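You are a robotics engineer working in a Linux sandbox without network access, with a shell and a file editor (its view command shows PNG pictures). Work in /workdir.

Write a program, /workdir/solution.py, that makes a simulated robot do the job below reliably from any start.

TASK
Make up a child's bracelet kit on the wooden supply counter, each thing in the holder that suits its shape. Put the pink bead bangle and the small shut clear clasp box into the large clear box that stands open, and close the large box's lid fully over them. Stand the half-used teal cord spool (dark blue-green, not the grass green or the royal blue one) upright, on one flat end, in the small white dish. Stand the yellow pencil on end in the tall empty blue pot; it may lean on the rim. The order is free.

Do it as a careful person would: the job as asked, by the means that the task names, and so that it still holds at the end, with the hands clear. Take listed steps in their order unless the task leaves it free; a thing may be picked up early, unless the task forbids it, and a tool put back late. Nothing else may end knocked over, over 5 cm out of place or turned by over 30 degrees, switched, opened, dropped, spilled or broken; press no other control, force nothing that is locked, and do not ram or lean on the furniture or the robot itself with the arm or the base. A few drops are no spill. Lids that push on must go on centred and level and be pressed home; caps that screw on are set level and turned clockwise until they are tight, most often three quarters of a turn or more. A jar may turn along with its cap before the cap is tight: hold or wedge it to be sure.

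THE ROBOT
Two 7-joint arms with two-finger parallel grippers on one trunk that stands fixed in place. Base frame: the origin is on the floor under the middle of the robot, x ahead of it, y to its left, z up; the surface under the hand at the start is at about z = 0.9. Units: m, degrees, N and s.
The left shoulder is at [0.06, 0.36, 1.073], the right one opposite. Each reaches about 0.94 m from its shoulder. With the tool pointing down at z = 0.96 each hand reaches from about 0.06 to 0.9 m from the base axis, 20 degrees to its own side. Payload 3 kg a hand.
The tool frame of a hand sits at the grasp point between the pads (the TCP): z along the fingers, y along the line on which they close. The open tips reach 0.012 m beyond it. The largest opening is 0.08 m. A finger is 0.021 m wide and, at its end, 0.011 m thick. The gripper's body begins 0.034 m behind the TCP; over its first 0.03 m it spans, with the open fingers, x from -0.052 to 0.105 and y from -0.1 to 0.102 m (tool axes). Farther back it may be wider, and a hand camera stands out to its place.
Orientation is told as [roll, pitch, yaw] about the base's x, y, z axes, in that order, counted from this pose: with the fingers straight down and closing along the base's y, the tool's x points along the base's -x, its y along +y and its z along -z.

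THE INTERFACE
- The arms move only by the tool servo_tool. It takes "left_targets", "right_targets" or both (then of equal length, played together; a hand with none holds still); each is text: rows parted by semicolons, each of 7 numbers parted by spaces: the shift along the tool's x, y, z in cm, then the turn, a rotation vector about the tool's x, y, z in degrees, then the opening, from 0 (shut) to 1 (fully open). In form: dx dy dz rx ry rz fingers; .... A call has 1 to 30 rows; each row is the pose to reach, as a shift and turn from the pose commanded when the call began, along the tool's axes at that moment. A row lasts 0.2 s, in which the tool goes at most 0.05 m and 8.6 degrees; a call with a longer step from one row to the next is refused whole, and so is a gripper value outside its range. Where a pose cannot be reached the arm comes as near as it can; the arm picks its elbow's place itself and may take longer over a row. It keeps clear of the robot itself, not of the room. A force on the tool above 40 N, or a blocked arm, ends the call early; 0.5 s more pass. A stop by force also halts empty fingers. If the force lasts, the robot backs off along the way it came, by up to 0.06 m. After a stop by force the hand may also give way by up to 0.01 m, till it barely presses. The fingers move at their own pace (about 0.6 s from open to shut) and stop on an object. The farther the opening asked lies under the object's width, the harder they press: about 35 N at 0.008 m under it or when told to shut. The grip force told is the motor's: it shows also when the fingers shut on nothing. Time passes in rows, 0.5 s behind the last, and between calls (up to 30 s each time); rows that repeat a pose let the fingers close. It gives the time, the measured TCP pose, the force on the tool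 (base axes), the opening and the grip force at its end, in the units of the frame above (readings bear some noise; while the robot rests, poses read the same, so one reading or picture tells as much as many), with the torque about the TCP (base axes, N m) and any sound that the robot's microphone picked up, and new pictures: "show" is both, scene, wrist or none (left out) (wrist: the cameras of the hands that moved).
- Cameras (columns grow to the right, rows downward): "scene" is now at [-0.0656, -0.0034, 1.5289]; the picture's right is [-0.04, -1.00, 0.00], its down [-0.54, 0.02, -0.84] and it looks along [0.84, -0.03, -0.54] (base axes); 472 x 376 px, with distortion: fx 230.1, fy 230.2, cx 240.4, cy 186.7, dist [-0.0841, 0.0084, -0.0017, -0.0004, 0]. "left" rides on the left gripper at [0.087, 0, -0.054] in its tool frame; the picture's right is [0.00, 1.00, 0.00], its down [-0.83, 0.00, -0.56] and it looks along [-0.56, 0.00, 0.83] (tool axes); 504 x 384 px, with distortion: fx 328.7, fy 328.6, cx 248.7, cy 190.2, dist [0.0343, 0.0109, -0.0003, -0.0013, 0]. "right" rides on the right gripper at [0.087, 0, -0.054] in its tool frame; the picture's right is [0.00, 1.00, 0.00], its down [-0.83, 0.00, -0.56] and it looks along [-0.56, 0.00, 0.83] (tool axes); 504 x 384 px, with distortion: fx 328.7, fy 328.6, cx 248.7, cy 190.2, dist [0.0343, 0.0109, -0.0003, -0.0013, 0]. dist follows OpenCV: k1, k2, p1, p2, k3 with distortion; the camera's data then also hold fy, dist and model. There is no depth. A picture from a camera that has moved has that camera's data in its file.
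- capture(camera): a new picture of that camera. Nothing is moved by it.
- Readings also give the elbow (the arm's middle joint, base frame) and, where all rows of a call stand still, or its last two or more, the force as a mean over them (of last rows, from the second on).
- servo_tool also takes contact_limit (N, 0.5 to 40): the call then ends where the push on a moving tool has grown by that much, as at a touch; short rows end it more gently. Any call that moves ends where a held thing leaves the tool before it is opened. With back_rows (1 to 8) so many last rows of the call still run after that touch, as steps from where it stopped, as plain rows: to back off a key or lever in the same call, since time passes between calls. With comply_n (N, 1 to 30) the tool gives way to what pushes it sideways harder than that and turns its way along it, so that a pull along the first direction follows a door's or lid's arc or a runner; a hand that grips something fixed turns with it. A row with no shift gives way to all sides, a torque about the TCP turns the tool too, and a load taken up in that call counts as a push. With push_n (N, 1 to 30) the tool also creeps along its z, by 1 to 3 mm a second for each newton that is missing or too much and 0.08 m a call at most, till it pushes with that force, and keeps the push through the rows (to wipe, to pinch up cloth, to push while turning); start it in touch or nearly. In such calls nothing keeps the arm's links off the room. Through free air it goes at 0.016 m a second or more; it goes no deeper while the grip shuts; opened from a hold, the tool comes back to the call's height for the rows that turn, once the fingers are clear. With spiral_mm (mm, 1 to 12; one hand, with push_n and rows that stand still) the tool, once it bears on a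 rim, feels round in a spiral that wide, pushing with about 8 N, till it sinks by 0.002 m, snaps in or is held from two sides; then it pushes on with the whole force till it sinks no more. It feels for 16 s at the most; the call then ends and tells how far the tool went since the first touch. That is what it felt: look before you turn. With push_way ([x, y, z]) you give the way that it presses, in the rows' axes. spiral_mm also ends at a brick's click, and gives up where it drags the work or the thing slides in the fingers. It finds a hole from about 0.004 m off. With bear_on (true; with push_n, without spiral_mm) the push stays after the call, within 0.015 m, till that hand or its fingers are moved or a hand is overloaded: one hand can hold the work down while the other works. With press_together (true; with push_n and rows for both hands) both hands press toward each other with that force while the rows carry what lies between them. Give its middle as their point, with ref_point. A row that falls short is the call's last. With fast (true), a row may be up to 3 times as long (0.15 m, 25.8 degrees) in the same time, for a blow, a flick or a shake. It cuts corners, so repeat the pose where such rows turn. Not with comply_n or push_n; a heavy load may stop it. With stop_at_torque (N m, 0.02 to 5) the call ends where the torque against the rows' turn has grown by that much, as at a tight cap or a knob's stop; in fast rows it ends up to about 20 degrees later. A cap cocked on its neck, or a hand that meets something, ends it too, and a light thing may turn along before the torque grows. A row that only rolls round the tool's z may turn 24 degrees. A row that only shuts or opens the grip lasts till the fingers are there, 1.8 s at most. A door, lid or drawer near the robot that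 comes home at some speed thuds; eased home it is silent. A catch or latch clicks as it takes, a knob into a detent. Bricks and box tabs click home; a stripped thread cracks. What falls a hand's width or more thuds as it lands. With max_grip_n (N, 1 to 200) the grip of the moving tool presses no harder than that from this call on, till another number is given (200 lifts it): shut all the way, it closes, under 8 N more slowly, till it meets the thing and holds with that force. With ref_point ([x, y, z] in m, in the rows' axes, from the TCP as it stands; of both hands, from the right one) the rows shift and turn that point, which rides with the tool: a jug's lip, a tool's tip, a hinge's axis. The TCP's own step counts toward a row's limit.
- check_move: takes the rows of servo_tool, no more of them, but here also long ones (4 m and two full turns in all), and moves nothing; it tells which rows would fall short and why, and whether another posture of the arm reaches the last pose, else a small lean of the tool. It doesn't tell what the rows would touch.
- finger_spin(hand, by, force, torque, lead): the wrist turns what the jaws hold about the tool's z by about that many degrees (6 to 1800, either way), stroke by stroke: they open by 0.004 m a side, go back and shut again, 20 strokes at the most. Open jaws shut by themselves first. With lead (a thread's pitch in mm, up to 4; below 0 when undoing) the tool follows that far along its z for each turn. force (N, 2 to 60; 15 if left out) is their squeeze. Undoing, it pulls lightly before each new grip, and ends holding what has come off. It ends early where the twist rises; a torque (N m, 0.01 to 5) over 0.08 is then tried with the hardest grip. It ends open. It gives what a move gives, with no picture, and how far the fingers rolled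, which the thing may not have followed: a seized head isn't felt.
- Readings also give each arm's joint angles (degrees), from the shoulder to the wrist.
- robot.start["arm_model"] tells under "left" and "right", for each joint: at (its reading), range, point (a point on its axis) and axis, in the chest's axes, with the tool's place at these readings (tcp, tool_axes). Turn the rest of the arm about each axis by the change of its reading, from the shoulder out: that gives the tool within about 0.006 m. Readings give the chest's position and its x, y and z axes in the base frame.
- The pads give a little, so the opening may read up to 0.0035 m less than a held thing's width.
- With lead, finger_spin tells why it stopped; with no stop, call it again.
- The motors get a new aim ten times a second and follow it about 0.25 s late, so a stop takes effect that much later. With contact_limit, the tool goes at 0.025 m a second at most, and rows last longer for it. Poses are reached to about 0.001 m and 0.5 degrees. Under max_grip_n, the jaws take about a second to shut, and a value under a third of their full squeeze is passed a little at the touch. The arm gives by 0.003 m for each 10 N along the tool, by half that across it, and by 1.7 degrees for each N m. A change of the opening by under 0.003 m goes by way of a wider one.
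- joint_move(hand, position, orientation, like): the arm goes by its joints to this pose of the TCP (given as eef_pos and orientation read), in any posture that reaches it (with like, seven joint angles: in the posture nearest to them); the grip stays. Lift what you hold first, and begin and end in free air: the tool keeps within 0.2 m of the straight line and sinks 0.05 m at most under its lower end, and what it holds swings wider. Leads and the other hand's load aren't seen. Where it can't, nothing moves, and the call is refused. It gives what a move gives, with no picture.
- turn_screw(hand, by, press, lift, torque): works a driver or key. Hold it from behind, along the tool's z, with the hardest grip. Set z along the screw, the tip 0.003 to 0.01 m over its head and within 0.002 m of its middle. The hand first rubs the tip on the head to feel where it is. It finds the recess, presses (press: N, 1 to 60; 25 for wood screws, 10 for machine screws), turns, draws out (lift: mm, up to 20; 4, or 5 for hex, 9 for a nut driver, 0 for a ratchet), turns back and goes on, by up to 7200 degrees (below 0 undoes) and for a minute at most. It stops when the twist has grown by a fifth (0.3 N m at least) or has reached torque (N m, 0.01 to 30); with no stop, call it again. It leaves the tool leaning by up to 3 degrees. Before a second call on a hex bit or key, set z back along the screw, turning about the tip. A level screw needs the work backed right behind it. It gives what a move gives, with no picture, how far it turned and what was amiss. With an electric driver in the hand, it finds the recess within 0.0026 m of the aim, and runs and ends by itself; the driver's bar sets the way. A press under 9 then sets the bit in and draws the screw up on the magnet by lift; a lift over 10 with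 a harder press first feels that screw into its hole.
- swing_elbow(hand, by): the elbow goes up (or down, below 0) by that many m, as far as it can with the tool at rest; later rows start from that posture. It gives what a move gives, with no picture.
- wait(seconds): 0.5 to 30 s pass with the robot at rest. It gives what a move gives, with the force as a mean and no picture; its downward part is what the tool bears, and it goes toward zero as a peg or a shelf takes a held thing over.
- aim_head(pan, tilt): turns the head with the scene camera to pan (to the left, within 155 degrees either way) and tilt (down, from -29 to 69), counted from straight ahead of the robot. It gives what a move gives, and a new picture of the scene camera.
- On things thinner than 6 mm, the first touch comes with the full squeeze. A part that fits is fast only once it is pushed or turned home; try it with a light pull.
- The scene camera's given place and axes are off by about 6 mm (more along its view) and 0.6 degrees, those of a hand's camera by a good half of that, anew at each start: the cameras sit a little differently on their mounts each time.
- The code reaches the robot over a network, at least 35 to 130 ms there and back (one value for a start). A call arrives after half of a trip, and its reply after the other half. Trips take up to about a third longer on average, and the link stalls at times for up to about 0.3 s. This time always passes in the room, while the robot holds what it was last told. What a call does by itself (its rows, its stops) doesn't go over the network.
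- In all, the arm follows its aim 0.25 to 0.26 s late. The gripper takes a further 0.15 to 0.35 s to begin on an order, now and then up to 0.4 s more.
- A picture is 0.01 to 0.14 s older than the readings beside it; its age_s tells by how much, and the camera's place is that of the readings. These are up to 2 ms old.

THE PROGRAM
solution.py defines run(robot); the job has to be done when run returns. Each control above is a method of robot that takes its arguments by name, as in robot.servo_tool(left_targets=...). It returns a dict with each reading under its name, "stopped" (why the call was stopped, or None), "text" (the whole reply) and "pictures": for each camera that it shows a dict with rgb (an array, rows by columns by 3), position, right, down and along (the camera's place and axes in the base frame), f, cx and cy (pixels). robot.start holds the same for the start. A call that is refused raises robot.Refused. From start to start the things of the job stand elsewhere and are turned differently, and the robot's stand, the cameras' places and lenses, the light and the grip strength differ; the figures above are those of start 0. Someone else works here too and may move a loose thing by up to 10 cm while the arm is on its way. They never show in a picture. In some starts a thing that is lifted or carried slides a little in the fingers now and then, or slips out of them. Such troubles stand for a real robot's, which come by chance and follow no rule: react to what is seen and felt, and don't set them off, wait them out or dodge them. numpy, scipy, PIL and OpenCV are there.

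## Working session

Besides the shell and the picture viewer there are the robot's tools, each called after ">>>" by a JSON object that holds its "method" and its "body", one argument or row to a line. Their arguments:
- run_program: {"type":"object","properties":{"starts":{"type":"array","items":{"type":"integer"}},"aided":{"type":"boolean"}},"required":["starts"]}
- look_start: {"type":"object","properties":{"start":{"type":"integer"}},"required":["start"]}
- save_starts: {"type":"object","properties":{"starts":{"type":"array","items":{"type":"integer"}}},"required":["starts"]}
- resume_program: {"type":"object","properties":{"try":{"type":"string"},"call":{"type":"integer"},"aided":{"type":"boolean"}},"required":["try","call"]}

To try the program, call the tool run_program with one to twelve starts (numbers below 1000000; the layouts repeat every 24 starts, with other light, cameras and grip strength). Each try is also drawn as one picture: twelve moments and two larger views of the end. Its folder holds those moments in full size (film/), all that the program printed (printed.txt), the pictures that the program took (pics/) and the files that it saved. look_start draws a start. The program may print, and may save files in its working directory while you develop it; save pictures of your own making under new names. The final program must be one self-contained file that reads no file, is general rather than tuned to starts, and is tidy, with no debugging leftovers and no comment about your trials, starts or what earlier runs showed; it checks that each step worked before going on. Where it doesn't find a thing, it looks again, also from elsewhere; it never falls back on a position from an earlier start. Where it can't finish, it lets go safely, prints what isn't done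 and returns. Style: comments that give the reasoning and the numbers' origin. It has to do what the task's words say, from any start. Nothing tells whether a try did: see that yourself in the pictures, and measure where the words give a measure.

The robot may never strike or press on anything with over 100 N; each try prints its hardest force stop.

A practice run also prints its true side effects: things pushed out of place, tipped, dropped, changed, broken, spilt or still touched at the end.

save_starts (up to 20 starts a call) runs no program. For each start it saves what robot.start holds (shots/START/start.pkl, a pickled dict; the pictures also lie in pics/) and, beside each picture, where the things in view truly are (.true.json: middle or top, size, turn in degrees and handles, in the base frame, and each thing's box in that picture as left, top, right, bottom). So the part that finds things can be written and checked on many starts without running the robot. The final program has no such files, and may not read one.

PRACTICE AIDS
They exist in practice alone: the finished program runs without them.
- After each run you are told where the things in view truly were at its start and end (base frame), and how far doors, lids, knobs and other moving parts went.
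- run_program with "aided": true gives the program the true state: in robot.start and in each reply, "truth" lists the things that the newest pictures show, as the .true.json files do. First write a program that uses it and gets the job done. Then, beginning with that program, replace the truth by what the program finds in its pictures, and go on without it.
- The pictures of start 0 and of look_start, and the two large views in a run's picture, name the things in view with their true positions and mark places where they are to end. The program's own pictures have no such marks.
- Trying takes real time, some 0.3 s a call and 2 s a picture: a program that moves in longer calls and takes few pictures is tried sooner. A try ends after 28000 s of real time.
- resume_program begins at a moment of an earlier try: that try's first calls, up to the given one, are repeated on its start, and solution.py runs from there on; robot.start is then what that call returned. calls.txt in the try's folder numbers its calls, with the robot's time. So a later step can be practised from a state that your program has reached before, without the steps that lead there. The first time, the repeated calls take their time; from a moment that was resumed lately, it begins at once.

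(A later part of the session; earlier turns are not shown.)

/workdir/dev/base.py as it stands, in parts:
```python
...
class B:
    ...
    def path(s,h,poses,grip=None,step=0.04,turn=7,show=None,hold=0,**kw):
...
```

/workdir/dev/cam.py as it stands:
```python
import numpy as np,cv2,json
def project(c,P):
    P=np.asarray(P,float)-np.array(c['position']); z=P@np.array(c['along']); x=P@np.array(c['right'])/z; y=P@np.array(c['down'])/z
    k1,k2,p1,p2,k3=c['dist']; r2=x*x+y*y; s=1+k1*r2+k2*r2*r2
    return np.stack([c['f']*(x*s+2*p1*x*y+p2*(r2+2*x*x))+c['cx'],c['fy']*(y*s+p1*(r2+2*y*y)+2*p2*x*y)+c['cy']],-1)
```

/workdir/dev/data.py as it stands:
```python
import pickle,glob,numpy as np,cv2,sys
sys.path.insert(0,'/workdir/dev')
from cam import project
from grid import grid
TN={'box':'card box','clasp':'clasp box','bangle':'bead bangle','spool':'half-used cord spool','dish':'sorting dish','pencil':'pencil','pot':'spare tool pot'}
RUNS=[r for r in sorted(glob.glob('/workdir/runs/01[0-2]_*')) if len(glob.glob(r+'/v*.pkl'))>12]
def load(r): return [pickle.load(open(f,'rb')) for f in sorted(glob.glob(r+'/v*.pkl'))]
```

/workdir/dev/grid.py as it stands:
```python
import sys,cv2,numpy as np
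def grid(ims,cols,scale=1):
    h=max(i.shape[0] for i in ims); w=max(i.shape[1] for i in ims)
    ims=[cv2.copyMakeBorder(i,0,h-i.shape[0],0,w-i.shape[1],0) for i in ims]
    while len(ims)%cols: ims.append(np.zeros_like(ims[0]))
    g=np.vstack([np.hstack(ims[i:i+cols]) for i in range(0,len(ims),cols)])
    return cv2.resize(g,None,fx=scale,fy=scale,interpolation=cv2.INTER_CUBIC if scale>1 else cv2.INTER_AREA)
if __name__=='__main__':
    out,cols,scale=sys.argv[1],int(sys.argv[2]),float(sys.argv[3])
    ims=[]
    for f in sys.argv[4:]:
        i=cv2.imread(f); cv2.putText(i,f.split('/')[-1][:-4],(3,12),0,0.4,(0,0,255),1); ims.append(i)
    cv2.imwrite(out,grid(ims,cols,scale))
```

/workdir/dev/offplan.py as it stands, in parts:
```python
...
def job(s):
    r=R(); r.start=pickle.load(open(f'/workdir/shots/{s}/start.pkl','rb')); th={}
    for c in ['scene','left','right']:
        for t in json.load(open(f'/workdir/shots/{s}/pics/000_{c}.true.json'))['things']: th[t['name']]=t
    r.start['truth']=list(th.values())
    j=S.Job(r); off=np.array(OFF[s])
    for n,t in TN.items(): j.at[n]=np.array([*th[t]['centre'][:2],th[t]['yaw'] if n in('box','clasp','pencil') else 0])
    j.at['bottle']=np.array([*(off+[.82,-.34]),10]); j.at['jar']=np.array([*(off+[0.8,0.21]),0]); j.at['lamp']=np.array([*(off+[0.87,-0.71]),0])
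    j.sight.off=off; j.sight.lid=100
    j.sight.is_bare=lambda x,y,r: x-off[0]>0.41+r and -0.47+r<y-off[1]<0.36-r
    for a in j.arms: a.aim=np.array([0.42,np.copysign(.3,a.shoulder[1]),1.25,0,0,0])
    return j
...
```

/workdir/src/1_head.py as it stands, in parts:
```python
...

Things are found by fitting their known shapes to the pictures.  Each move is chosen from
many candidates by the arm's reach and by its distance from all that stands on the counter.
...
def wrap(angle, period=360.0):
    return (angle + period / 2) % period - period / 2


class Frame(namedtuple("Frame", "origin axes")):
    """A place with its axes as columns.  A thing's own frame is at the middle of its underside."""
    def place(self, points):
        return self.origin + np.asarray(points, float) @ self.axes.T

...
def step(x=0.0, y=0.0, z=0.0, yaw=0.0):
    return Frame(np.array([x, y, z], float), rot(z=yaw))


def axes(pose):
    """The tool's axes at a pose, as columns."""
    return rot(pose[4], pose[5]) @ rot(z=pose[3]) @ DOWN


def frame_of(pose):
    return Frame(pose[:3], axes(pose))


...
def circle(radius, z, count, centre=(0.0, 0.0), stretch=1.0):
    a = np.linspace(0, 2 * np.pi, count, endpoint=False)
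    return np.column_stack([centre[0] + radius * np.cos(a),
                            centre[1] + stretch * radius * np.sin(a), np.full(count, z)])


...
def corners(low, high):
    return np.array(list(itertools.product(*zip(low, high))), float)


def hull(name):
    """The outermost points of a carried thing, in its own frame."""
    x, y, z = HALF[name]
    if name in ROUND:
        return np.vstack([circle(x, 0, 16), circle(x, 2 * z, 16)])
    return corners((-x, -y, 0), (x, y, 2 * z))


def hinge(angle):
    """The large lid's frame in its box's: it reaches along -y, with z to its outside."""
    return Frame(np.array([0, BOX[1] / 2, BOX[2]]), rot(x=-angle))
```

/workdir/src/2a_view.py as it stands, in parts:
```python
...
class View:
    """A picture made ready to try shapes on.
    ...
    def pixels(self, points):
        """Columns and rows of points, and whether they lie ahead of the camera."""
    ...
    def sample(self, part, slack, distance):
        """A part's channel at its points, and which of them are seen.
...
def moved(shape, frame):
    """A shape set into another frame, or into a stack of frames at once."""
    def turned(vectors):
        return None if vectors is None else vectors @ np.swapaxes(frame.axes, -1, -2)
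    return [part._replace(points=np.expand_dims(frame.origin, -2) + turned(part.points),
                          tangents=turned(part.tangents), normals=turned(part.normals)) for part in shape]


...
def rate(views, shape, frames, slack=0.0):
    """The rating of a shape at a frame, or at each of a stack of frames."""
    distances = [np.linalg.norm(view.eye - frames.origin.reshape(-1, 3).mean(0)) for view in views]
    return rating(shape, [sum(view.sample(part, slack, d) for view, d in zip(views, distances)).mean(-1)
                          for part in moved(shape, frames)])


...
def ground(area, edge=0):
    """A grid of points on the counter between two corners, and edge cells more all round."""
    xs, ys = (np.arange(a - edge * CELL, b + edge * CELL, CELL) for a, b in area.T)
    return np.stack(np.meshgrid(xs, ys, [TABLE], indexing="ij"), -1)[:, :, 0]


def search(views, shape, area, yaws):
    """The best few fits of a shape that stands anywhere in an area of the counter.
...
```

View /workdir/dev/g.png

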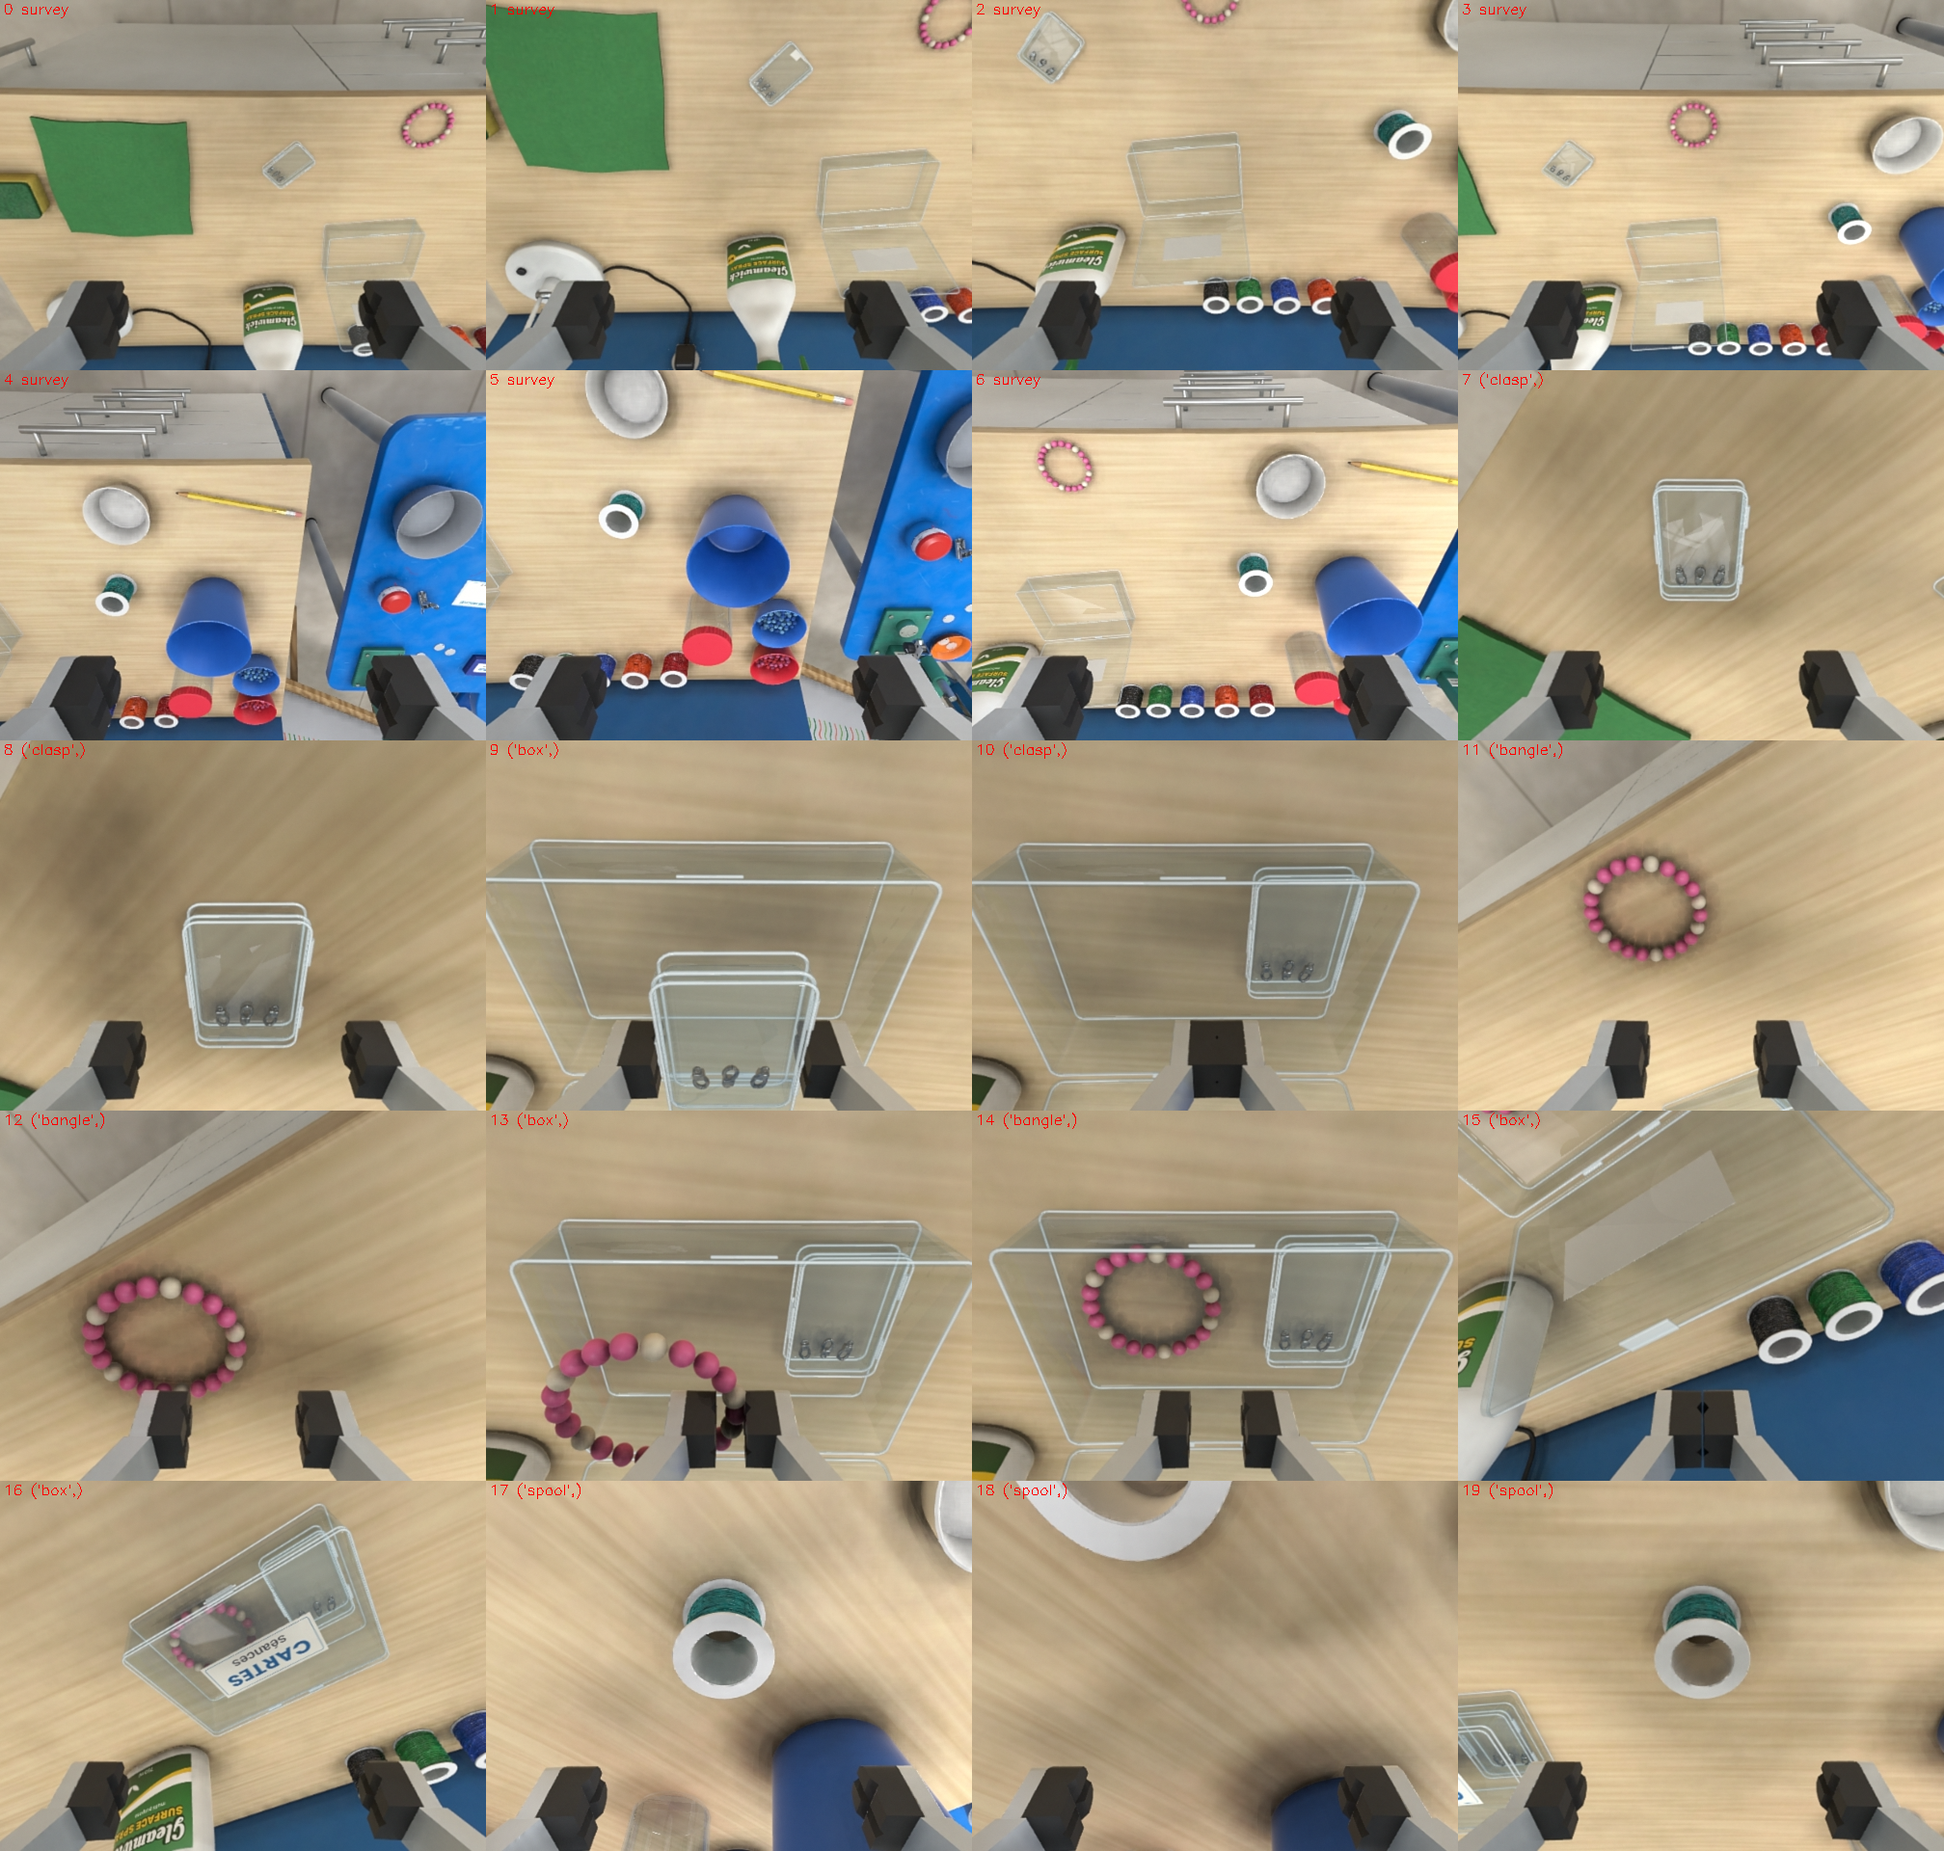

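```bash
cd /workdir && cat > dev/vis.py <<'E'
import sys,time; sys.path.insert(0,'/workdir/dev')
from data import *
import os
exec(''.join(open('/workdir/src/'+f).read() for f in sorted(os.listdir('/workdir/src')) if f[0] in '12345'))
np.set_printoptions(precision=3,suppress=True,linewidth=200)
OFF={0:(0,0),1:(.05,0),2:(0,-.05),3:(.05,0),4:(0,0),5:(.05,.05),6:(.1,0),7:(0,0),8:(.05,0),9:(.1,0),10:(.05,0),11:(.1,0),12:(0,0),13:(.05,0),14:(.05,0),15:(.05,-.05),16:(.1,0),17:(0,.05),18:(.05,.05),19:(.05,-.05),20:(0,.05),21:(.05,0),22:(0,0),23:(.05,-.05)}
def hold_of(v):
    n,p,a=v['hold']; return Frame(p-a@(HALF[n]*UP),a)
def hidden(v,load=True):
    T=frame_of(v['pose']); half=v['width']/2
    tip = corners((-0.0105, half - 0.002, -0.012), (0.007, half + 0.015, TIP))
    stem = np.vstack([corners((-0.0105, half + 0.008, -0.012), (0.007, half + 0.017, 0)),corners((-0.012, half + 0.012, -0.04), (0.009, half + 0.03, -0.034))])
    H=[T.place(body * [1, side, 1]) for body in (tip, stem) for side in (1, -1)]
    if load and v['hold'] and v['hold'][0] in('clasp','spool'):
        H.append((T@hold_of(v)).place(hull(v['hold'][0])))
    return H
CAL=pickle.load(open('/workdir/dev/cal.pkl','rb'))
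_load=load
def load(r):
    L=_load(r)
    for i,v in enumerate(L): v['cal']=CAL[r,v['side']]; v['id']=r.split('/')[-1]+':%d'%i
    return L
def view(v,load=True): return View(v['pic'],hidden(v,load),axes(v['pose'])@v['cal'])
def truth(v,n):
    t=v['T'][TN[n]]; return step(*t['centre'][:2],t['foot_top_z'][0],t['yaw'] if n in YAWS else 0)
def draw(V,shape,frame,im=None,col=None):
    if im is None:
        im=np.ascontiguousarray(V.camera['rgb'][...,::-1]).copy(); im[~V.open]//=2
    for k,p in enumerate(moved(shape,frame)):
        c,r,a=V.pixels(p.points); a=V.sample(p,0,1)[1]>0
        for x,y in zip(c[a],r[a]): cv2.circle(im,(int(x+.5),int(y+.5)),1,col or [(0,0,255),(0,160,0),(255,0,0),(0,0,0),(255,0,255),(0,200,200)][k%6],-1)
    return im
def parts(Vs,shape,frame,slack=0):
    out=[]
    for p in moved(shape,frame):
        val,seen=sum(V.sample(p,slack,np.linalg.norm(V.eye-frame.origin)) for V in Vs)
        out.append(val.sum()/seen.sum() if seen.sum()>2 else np.nan)
    return np.array(out)
E
cat > dev/t8.py <<'E'
from vis import *
names=sys.argv[2].split(',') if len(sys.argv)>2 else list(SHAPES)
ims=[]
for r in eval('RUNS'+sys.argv[1]):
    L=load(r); s=int(r.split('start')[-1])%24; Vs=[view(v) for v in L[:7]]; v=L[6]; off=np.array(OFF[s])
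    H=View(pickle.load(open(f'/workdir/shots/{s}/start.pkl','rb'))['pictures']['scene'])
    o=r[-11:]
    for n in names:
        t=time.time(); W=Vs if n in TN else Vs+[H]
        F=search(W,SHAPES[n],COUNTER,YAWS.get(n,[0]))
        T=truth(v,n) if n in TN else step(*(off+dict(jar=(.8,.21),bottle=(.82,-.34),lamp=(.89,-.71))[n]),TABLE,10*(n=='bottle'))
        d=[np.hypot(*(f.frame.origin-T.origin)[:2]) for f in F]
        false=max([f.match for f,e in zip(F,d) if e>.03]+[0])
        dy=wrap(F[0].frame.yaw-T.yaw,360 if n=='pencil' else 180) if n in YAWS else 0
        o+=' |%s%s %.0f %.2f(%.2f)/%.2f'%('!!' if d[0]>.015 or abs(dy)>15 else '',n[:3],1000*d[0],F[0].match,F[0].shown,false)
        if n=='box':
            opts=[(fl,a) for fl in (0,180) for a in range(0,124,4)]
            fr=[F[0].frame@step(yaw=fl)@hinge(a) for fl,a in opts]
            sc,sh=rate(Vs,LID,Frame(*map(np.array,zip(*fr))),.003); k=np.argmax(sc)
            o+=' lid %d %s %.2f/%.2f'%(opts[k][1],'ok' if abs(wrap(F[0].frame.yaw+opts[k][0]-T.yaw))<20 else 'FLIP',sc[k],max(x for x,p in zip(sc,opts) if p[0]!=opts[k][0] or abs(p[1]-100)>30))
    print(o,flush=True)
    g=ground(COUNTER); val,seen=sum(V.sample(Part('wood',g),0,1) for V in Vs)
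    ims.append(np.dstack([255*(val>.4*seen)]*3).astype(np.uint8)[::-1,::-1].copy())
    cv2.putText(ims[-1],str(s),(2,12),0,.4,(0,0,255))
cv2.imwrite('/workdir/dev/m%s.png'%(sys.argv[1][1] if sys.argv[1][1] in '01' else 0),grid(ims,3,2))
E
export OMP_NUM_THREADS=1; (python3 dev/t8.py "[0::2]" > dev/a.txt 2>&1 &) ; python3 dev/t8.py "[1::2]" > dev/b.txt 2>&1; sleep 5; cat dev/a.txt dev/b.txt
```

```text
/010_start0 |box 1 1.11(1.01)/0.46 lid 100 ok 0.84/0.52 |cla 2 1.21(1.00)/0.96 |ban 3 1.12(1.00)/0.00 |spo 1 1.13(1.00)/0.00 |dis 2 1.05(1.02)/0.60 |pen 1 1.09(1.01)/0.63 |pot 1 1.08(0.98)/0.65 |jar 6 1.02(1.01)/0.71 |bot 7 0.87(1.01)/0.00 |lam 4 1.07(1.00)/0.68
011_start25 |box 4 0.90(1.01)/0.64 lid 44 FLIP 1.05/1.05 |cla 1 1.05(1.01)/0.62 |ban 1 1.08(1.01)/0.56 |spo 1 1.16(0.99)/0.00 |dis 5 1.02(1.01)/0.63 |pen 1 1.09(1.00)/0.98 |pot 1 1.08(1.00)/0.00 |jar 4 0.97(1.01)/0.60 |bot 6 0.87(1.01)/0.00 |lam 7 1.12(0.99)/0.66
011_start28 |box 1 0.93(1.02)/0.57 lid 108 ok 0.67/0.50 |cla 2 1.06(1.01)/0.61 |ban 2 1.12(1.00)/0.00 |spo 3 1.10(0.99)/0.00 |dis 4 1.04(1.01)/0.60 |pen 1 0.99(1.01)/0.93 |pot 2 1.07(0.95)/0.67 |jar 2 0.94(1.01)/0.75 |bot 5 0.88(1.01)/0.00 |lam 5 1.16(1.00)/0.67
011_start31 |box 0 1.14(1.01)/0.53 lid 104 ok 0.74/0.59 |cla 2 1.03(1.01)/0.55 |ban 1 1.10(1.01)/0.00 |spo 2 1.12(1.01)/0.00 |dis 3 1.11(1.01)/0.60 |pen 1 1.08(1.01)/0.58 |pot 3 1.07(0.98)/0.66 |jar 2 0.97(1.01)/0.73 |bot 6 0.86(1.01)/0.00 |lam 4 1.16(1.00)/0.68
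012_start25 |box 5 0.89(1.01)/0.64 lid 44 FLIP 1.04/1.04 |cla 1 1.05(1.01)/0.62 |ban 1 1.08(1.01)/0.59 |spo 2 1.15(0.99)/0.00 |dis 5 1.02(1.01)/0.62 |pen 0 1.09(1.00)/0.99 |pot 0 1.07(1.00)/0.00 |jar 4 0.97(1.01)/0.60 |bot 6 0.87(1.01)/0.00 |lam 7 1.13(0.99)/0.66
012_start33 |box 3 1.02(1.01)/0.57 lid 40 FLIP 0.78/0.78 |cla 6 0.93(1.01)/0.54 |ban 2 1.08(1.01)/0.00 |spo 1 1.14(1.01)/0.00 |dis 1 1.09(1.01)/0.87 |pen 2 1.08(1.01)/0.95 |pot 2 1.09(1.00)/0.00 |jar 5 0.93(1.01)/0.67 |bot 9 0.84(1.01)/0.00 |lam 9 0.92(0.99)/0.61
012_start35 |box 4 0.83(1.02)/0.58 lid 104 ok 1.04/0.63 |cla 4 0.99(1.01)/0.61 |ban 4 1.04(1.01)/0.00 |spo 2 1.14(1.00)/0.00 |dis 5 1.02(1.01)/0.61 |pen 1 1.09(1.01)/0.95 |pot 1 1.07(1.00)/0.63 |jar 4 0.98(1.01)/0.71 |bot 6 0.88(1.01)/0.00 |lam 11 1.08(0.99)/0.81
012_start37 |box 3 0.93(1.01)/0.53 lid 104 ok 0.96/0.62 |cla 2 1.13(1.01)/0.58 |ban 2 1.09(1.01)/0.00 |spo 0 1.04(1.01)/0.00 |dis 1 1.03(1.00)/0.61 |pen 1 1.09(1.01)/0.99 |pot 1 1.07(1.00)/0.00 |jar 6 0.92(1.01)/0.57 |bot 3 0.89(1.01)/0.00 |lam 3 1.11(1.00)/0.67
/010_start3 |box 4 0.90(1.02)/0.56 lid 104 ok 1.03/0.52 |cla 5 1.09(1.01)/0.66 |ban 5 1.10(1.01)/0.50 |spo 3 1.15(0.98)/0.00 |dis 1 1.09(1.01)/0.62 |pen 3 1.01(1.01)/0.99 |pot 2 1.08(0.97)/0.65 |jar 2 1.03(1.00)/0.73 |bot 9 0.86(1.01)/0.00 |lam 7 1.15(0.99)/0.67
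011_start26 |box 1 1.07(1.01)/0.86 lid 100 ok 0.68/0.50 |cla 1 1.11(1.01)/0.75 |ban 0 1.06(1.01)/0.53 |spo 0 1.13(1.01)/0.00 |dis 3 1.03(1.02)/0.63 |pen 1 1.09(1.00)/0.64 |pot 1 1.06(0.99)/0.61 |jar 5 0.94(1.01)/0.59 |bot 7 0.85(1.01)/0.00 |lam 10 1.05(1.00)/0.54
011_start29 |box 2 0.86(1.02)/0.50 lid 104 ok 1.06/0.60 |cla 2 1.00(1.01)/0.61 |ban 2 1.08(1.01)/0.00 |spo 0 1.06(1.00)/0.00 |dis 3 0.98(1.01)/0.62 |pen 2 1.00(1.01)/0.99 |pot 2 1.08(0.99)/0.00 |jar 6 0.94(1.00)/0.66 |bot 9 0.87(1.01)/0.00 |lam 8 1.02(1.00)/0.68
011_start32 |box 1 1.08(1.01)/0.55 lid 104 ok 0.70/0.51 |cla 3 0.97(1.01)/0.55 |ban 3 1.02(1.01)/0.00 |spo 1 1.11(1.01)/0.00 |dis 3 1.08(1.01)/0.63 |pen 2 1.09(1.01)/0.99 |pot 1 1.08(1.00)/0.00 |jar 3 0.77(1.01)/0.69 |bot 9 0.85(1.01)/0.00 |lam 15 1.13(0.99)/0.81
012_start30 |box 0 0.97(1.02)/0.55 lid 100 ok 0.88/0.59 |cla 2 1.16(1.01)/0.67 |ban 1 1.02(1.01)/0.00 |spo 0 1.15(1.01)/0.00 |dis 2 1.10(1.01)/0.59 |pen 1 1.08(1.01)/0.94 |pot 0 1.08(1.00)/0.00 |jar 3 0.98(1.01)/0.62 |bot 8 0.89(1.01)/0.00 |lam 1 1.16(1.00)/0.66
012_start34 |box 5 1.04(1.01)/0.56 lid 104 ok 0.89/0.54 |cla 4 1.06(1.01)/0.57 |ban 4 1.09(1.01)/0.00 |spo 1 1.04(1.01)/0.00 |dis 3 0.97(1.01)/0.61 |pen 1 1.09(1.01)/0.63 |pot 2 1.06(0.99)/0.62 |jar 6 0.97(1.01)/0.59 |bot 6 0.87(1.01)/0.00 |lam 8 1.15(0.99)/0.00
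012_start36 |box 3 0.98(1.01)/0.58 lid 104 ok 0.99/0.66 |cla 0 1.08(1.01)/0.68 |ban 2 1.10(1.01)/0.00 |spo 1 1.15(0.97)/0.00 |dis 4 1.03(1.01)/0.61 |pen 2 1.03(1.01)/0.62 |pot 1 1.08(1.00)/0.63 |jar 4 0.78(1.01)/0.58 |bot 4 0.91(1.01)/0.70 |lam 2 1.15(0.99)/0.68
012_start38 |box 3 0.93(1.01)/0.53 lid 100 ok 0.80/0.56 |cla 2 1.13(1.01)/0.64 |ban 3 1.08(1.01)/0.00 |spo 2 1.11(1.01)/0.00 |dis 2 1.03(1.01)/0.62 |pen 1 1.08(1.01)/0.63 |pot 2 1.07(0.99)/0.00 |jar 2 1.01(1.01)/0.72 |bot 7 0.85(1.01)/0.00 |lam 8 1.11(0.99)/0.83
012_start40 |box 3 0.92(1.01)/0.53 lid 104 ok 0.67/0.45 |cla 2 0.85(1.01)/0.69 |ban 2 1.07(1.01)/0.00 |spo 6 1.04(1.00)/0.00 |dis 9 0.91(1.02)/0.66 |pen 1 0.98(1.01)/0.94 |pot 2 1.07(0.98)/0.62 |jar 11 0.98(1.01)/0.79 |bot 10 0.84(1.01)/0.00 |lam 14 1.11(0.99)/0.82
```

View /workdir/dev/m0.png

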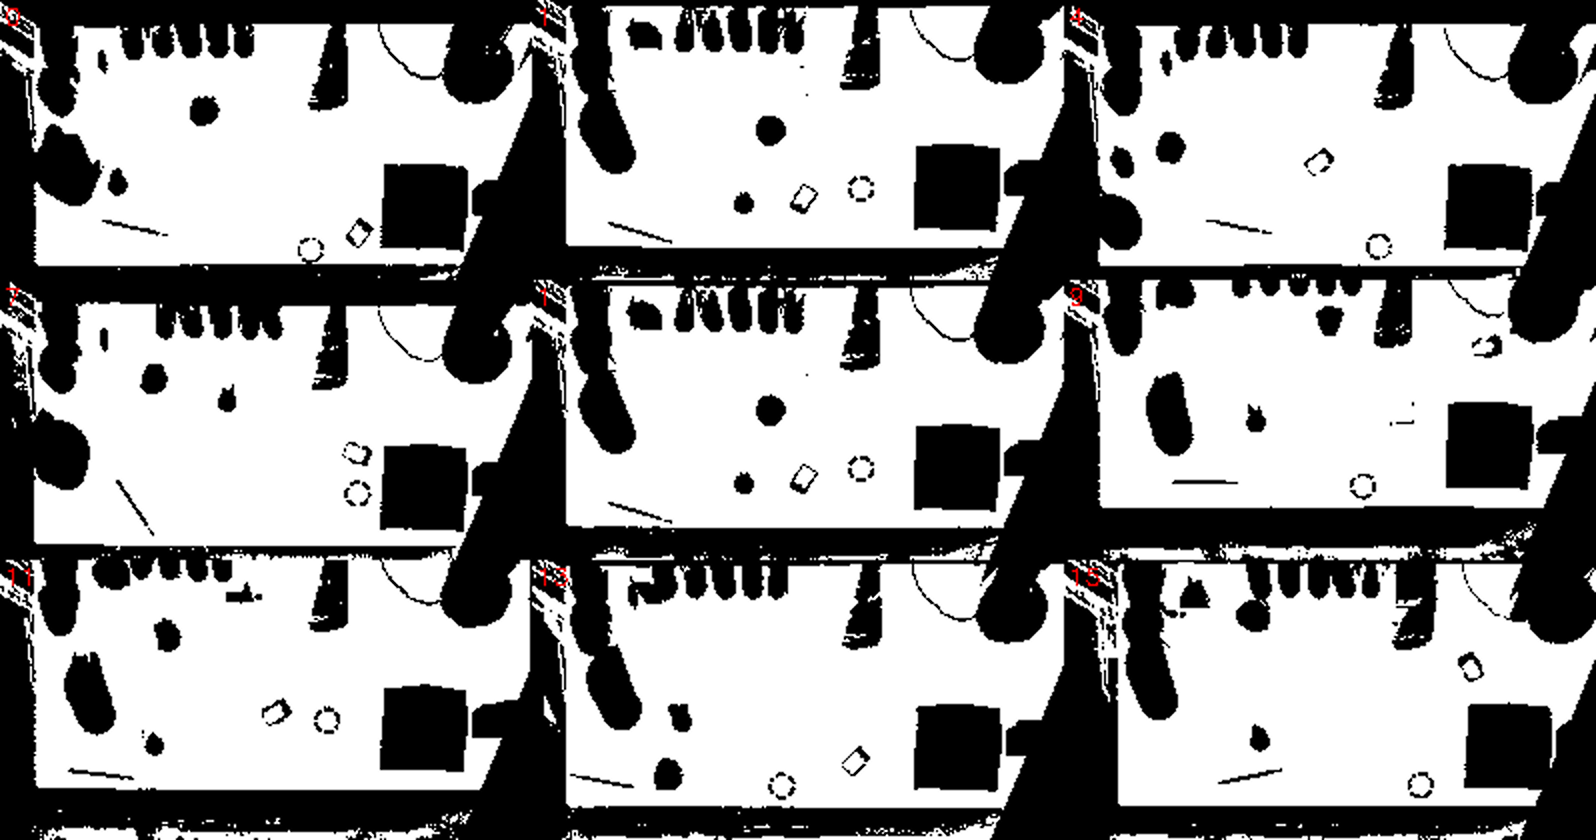

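```bash
cd /workdir && cat > dev/t14.py <<'E'
from vis import *
ims=[]
for r in ['/workdir/runs/011_start25','/workdir/runs/012_start33']:
    L=load(r); Vs=[view(v) for v in L[:7]]; T=truth(L[6],'box'); print(T.origin,T.yaw,L[6]['T']['card box lid'])
    F=fit(Vs,SHAPES['box'],T,[.009,.009,0,0,0,10]).frame
    for fl in (0,180):
        sc,sh=rate(Vs,LID,Frame(*map(np.array,zip(*[F@step(yaw=fl)@hinge(a) for a in range(0,124,4)]))),.003); print(fl,sc.round(2))
    print(parts(Vs,LID,F@hinge(100),.003),parts(Vs,LID,F@step(yaw=180)@hinge(44),.003))
    for i in (1,2,3): ims.append(draw(Vs[i],LID,F@step(yaw=180)@hinge(44),draw(Vs[i],LID,F@hinge(100),col=(0,160,0)),col=(0,0,255)))
L=load('/workdir/runs/010_start0'); Vs=[view(v) for v in L[:7]]
F=search(Vs,SHAPES['clasp'],COUNTER,YAWS['clasp'])
for f in F: print(f.frame.origin,f.frame.yaw,f.match,f.shown,parts(Vs,SHAPES['clasp'],f.frame,.002))
for i in (0,1,2): ims.append(draw(Vs[i],SHAPES['clasp'],F[1].frame))
cv2.imwrite('dev/g.png',grid(ims,3,1))
E
python3 dev/t14.py
```

```text
[ 0.854 -0.135  0.9  ] 95.0 {'name': 'card box lid', 'centre': [0.786, -0.142, 0.991], 'handles': [[0.778, -0.142, 1.046]], 'moves': 'turns', 'axis': [0.09, -1.0, 0.0], 'pivot': [0.798, -0.14, 0.936], 'now': 100.1, 'shut_open': [0.0, 170.0]}
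0 [0.78 0.58 0.52 0.54 0.52 0.51 0.46 0.43 0.45 0.49 0.5  0.5  0.49 0.49 0.47 0.51 0.5  0.5  0.5  0.5  0.42 0.49 0.48 0.47 0.64 0.82 0.49 0.47 0.46 0.42 0.39]
180 [0.74 0.36 0.38 0.43 0.42 0.46 0.46 0.53 0.86 0.89 0.86 1.03 0.85 0.78 0.83 0.69 0.54 0.5  0.5  0.37 0.26 0.29 0.32 0.3  0.27 0.28 0.29 0.29 0.26 0.26 0.25]
[0.906 0.233 0.556 0.235] [0.525 0.335 0.631 0.66 ]
[ 0.738 -0.321  0.9  ] 92.0 {'name': 'card box lid', 'centre': [0.67, -0.324, 0.991], 'handles': [[0.662, -0.324, 1.046]], 'moves': 'turns', 'axis': [0.03, -1.0, 0.0], 'pivot': [0.682, -0.323, 0.936], 'now': 100.1, 'shut_open': [0.0, 170.0]}
0 [0.65 0.52 0.41 0.46 0.43 0.46 0.42 0.35 0.32 0.34 0.35 0.39 0.39 0.41 0.41 0.44 0.42 0.41 0.41 0.41 0.37 0.45 0.45 0.35 0.45 0.8  0.5  0.53 0.56 0.64 0.65]
180 [0.64 0.33 0.42 0.5  0.5  0.46 0.34 0.33 0.38 0.48 0.78 0.47 0.61 0.52 0.35 0.29 0.28 0.32 0.33 0.38 0.41 0.49 0.49 0.41 0.4  0.43 0.51 0.49 0.47 0.46 0.53]
[0.591 0.274 0.438 0.272] [0.079 0.257 0.436 0.174]
[ 0.492 -0.418  0.9  ] 143.08719204114354 1.2106788 1.0015097 [0.829 0.832 1.    0.993 1.    1.    0.849]
[ 0.985 -0.759  0.9  ] 148.17343848901757 0.9624062 0.819168 [0.604 0.51  1.      nan 0.6   0.351   nan]
[ 0.959 -0.136  0.9  ] -4.047855335316541 0.5465293 1.0155661 [0.23  0.229 0.21  0.541 0.838 0.698 0.3  ]
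[ 0.825 -0.319  0.9  ] 131.9449260904407 0.53956544 1.0146621 [0.317 0.202 0.356 0.321 0.491 0.518 0.33 ]
[ 0.818 -0.329  0.9  ] 56.80138856269431 0.5326221 1.0146188 [0.26  0.212 0.305 0.44  0.5   0.715 0.269]
[0.967 0.001 0.9  ] 11.97040681894056 0.49773878 1.0135717 [0.272 0.177 0.254 0.392 0.721 0.465 0.247]
```

View /workdir/dev/g.png

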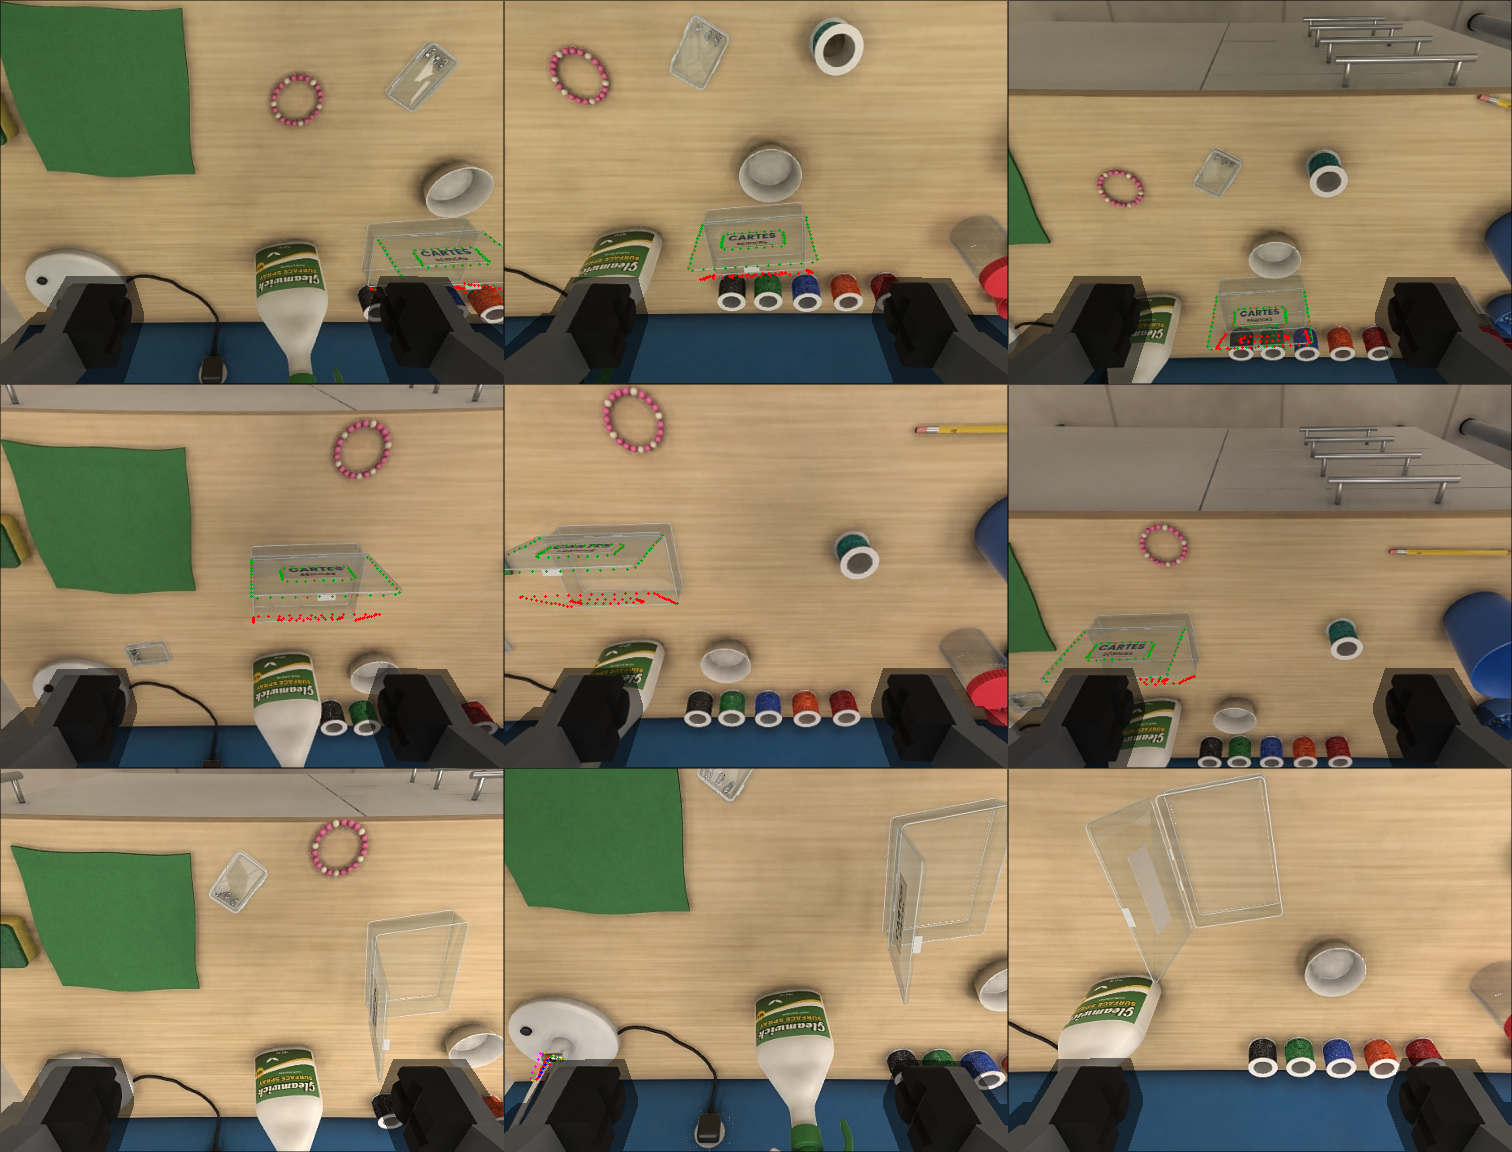

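```bash
cd /workdir && cat > dev/t15.py <<'E'
from vis import *
ims=[]
for r in RUNS[2:]:
    for v in load(r):
        if v['tag']==('box',) and not v['hold'] and len(ims)<6 and r[-2:] in('26','37','39'):
            V=view(v); T=truth(v,'box'); a=v['T']['card box lid']['now']
            F=fit([V],SHAPES['box'],T,[.004,.004,0,0,0,2]).frame
            print(v['id'],a,parts([V],LID,F@hinge(a),.002))
            ims.append(draw(V,LID,F@hinge(a)))
cv2.imwrite('dev/g.png',grid(ims,2,1.6))
E
python3 dev/t15.py
```

```text
011_start26:15 100.2 [0.375 0.427 0.    0.22 ]
011_start26:16 -0.0 [0.892 0.905 0.396 0.643]
012_start37:15 100.2 [0.348 0.448 0.031 0.291]
012_start37:16 -0.0 [0.88  0.864 0.333 0.736]
012_start39:15 100.2 [0.355 0.67  0.156 0.569]
012_start39:16 -0.0 [0.804 0.89  0.216 0.6  ]
```

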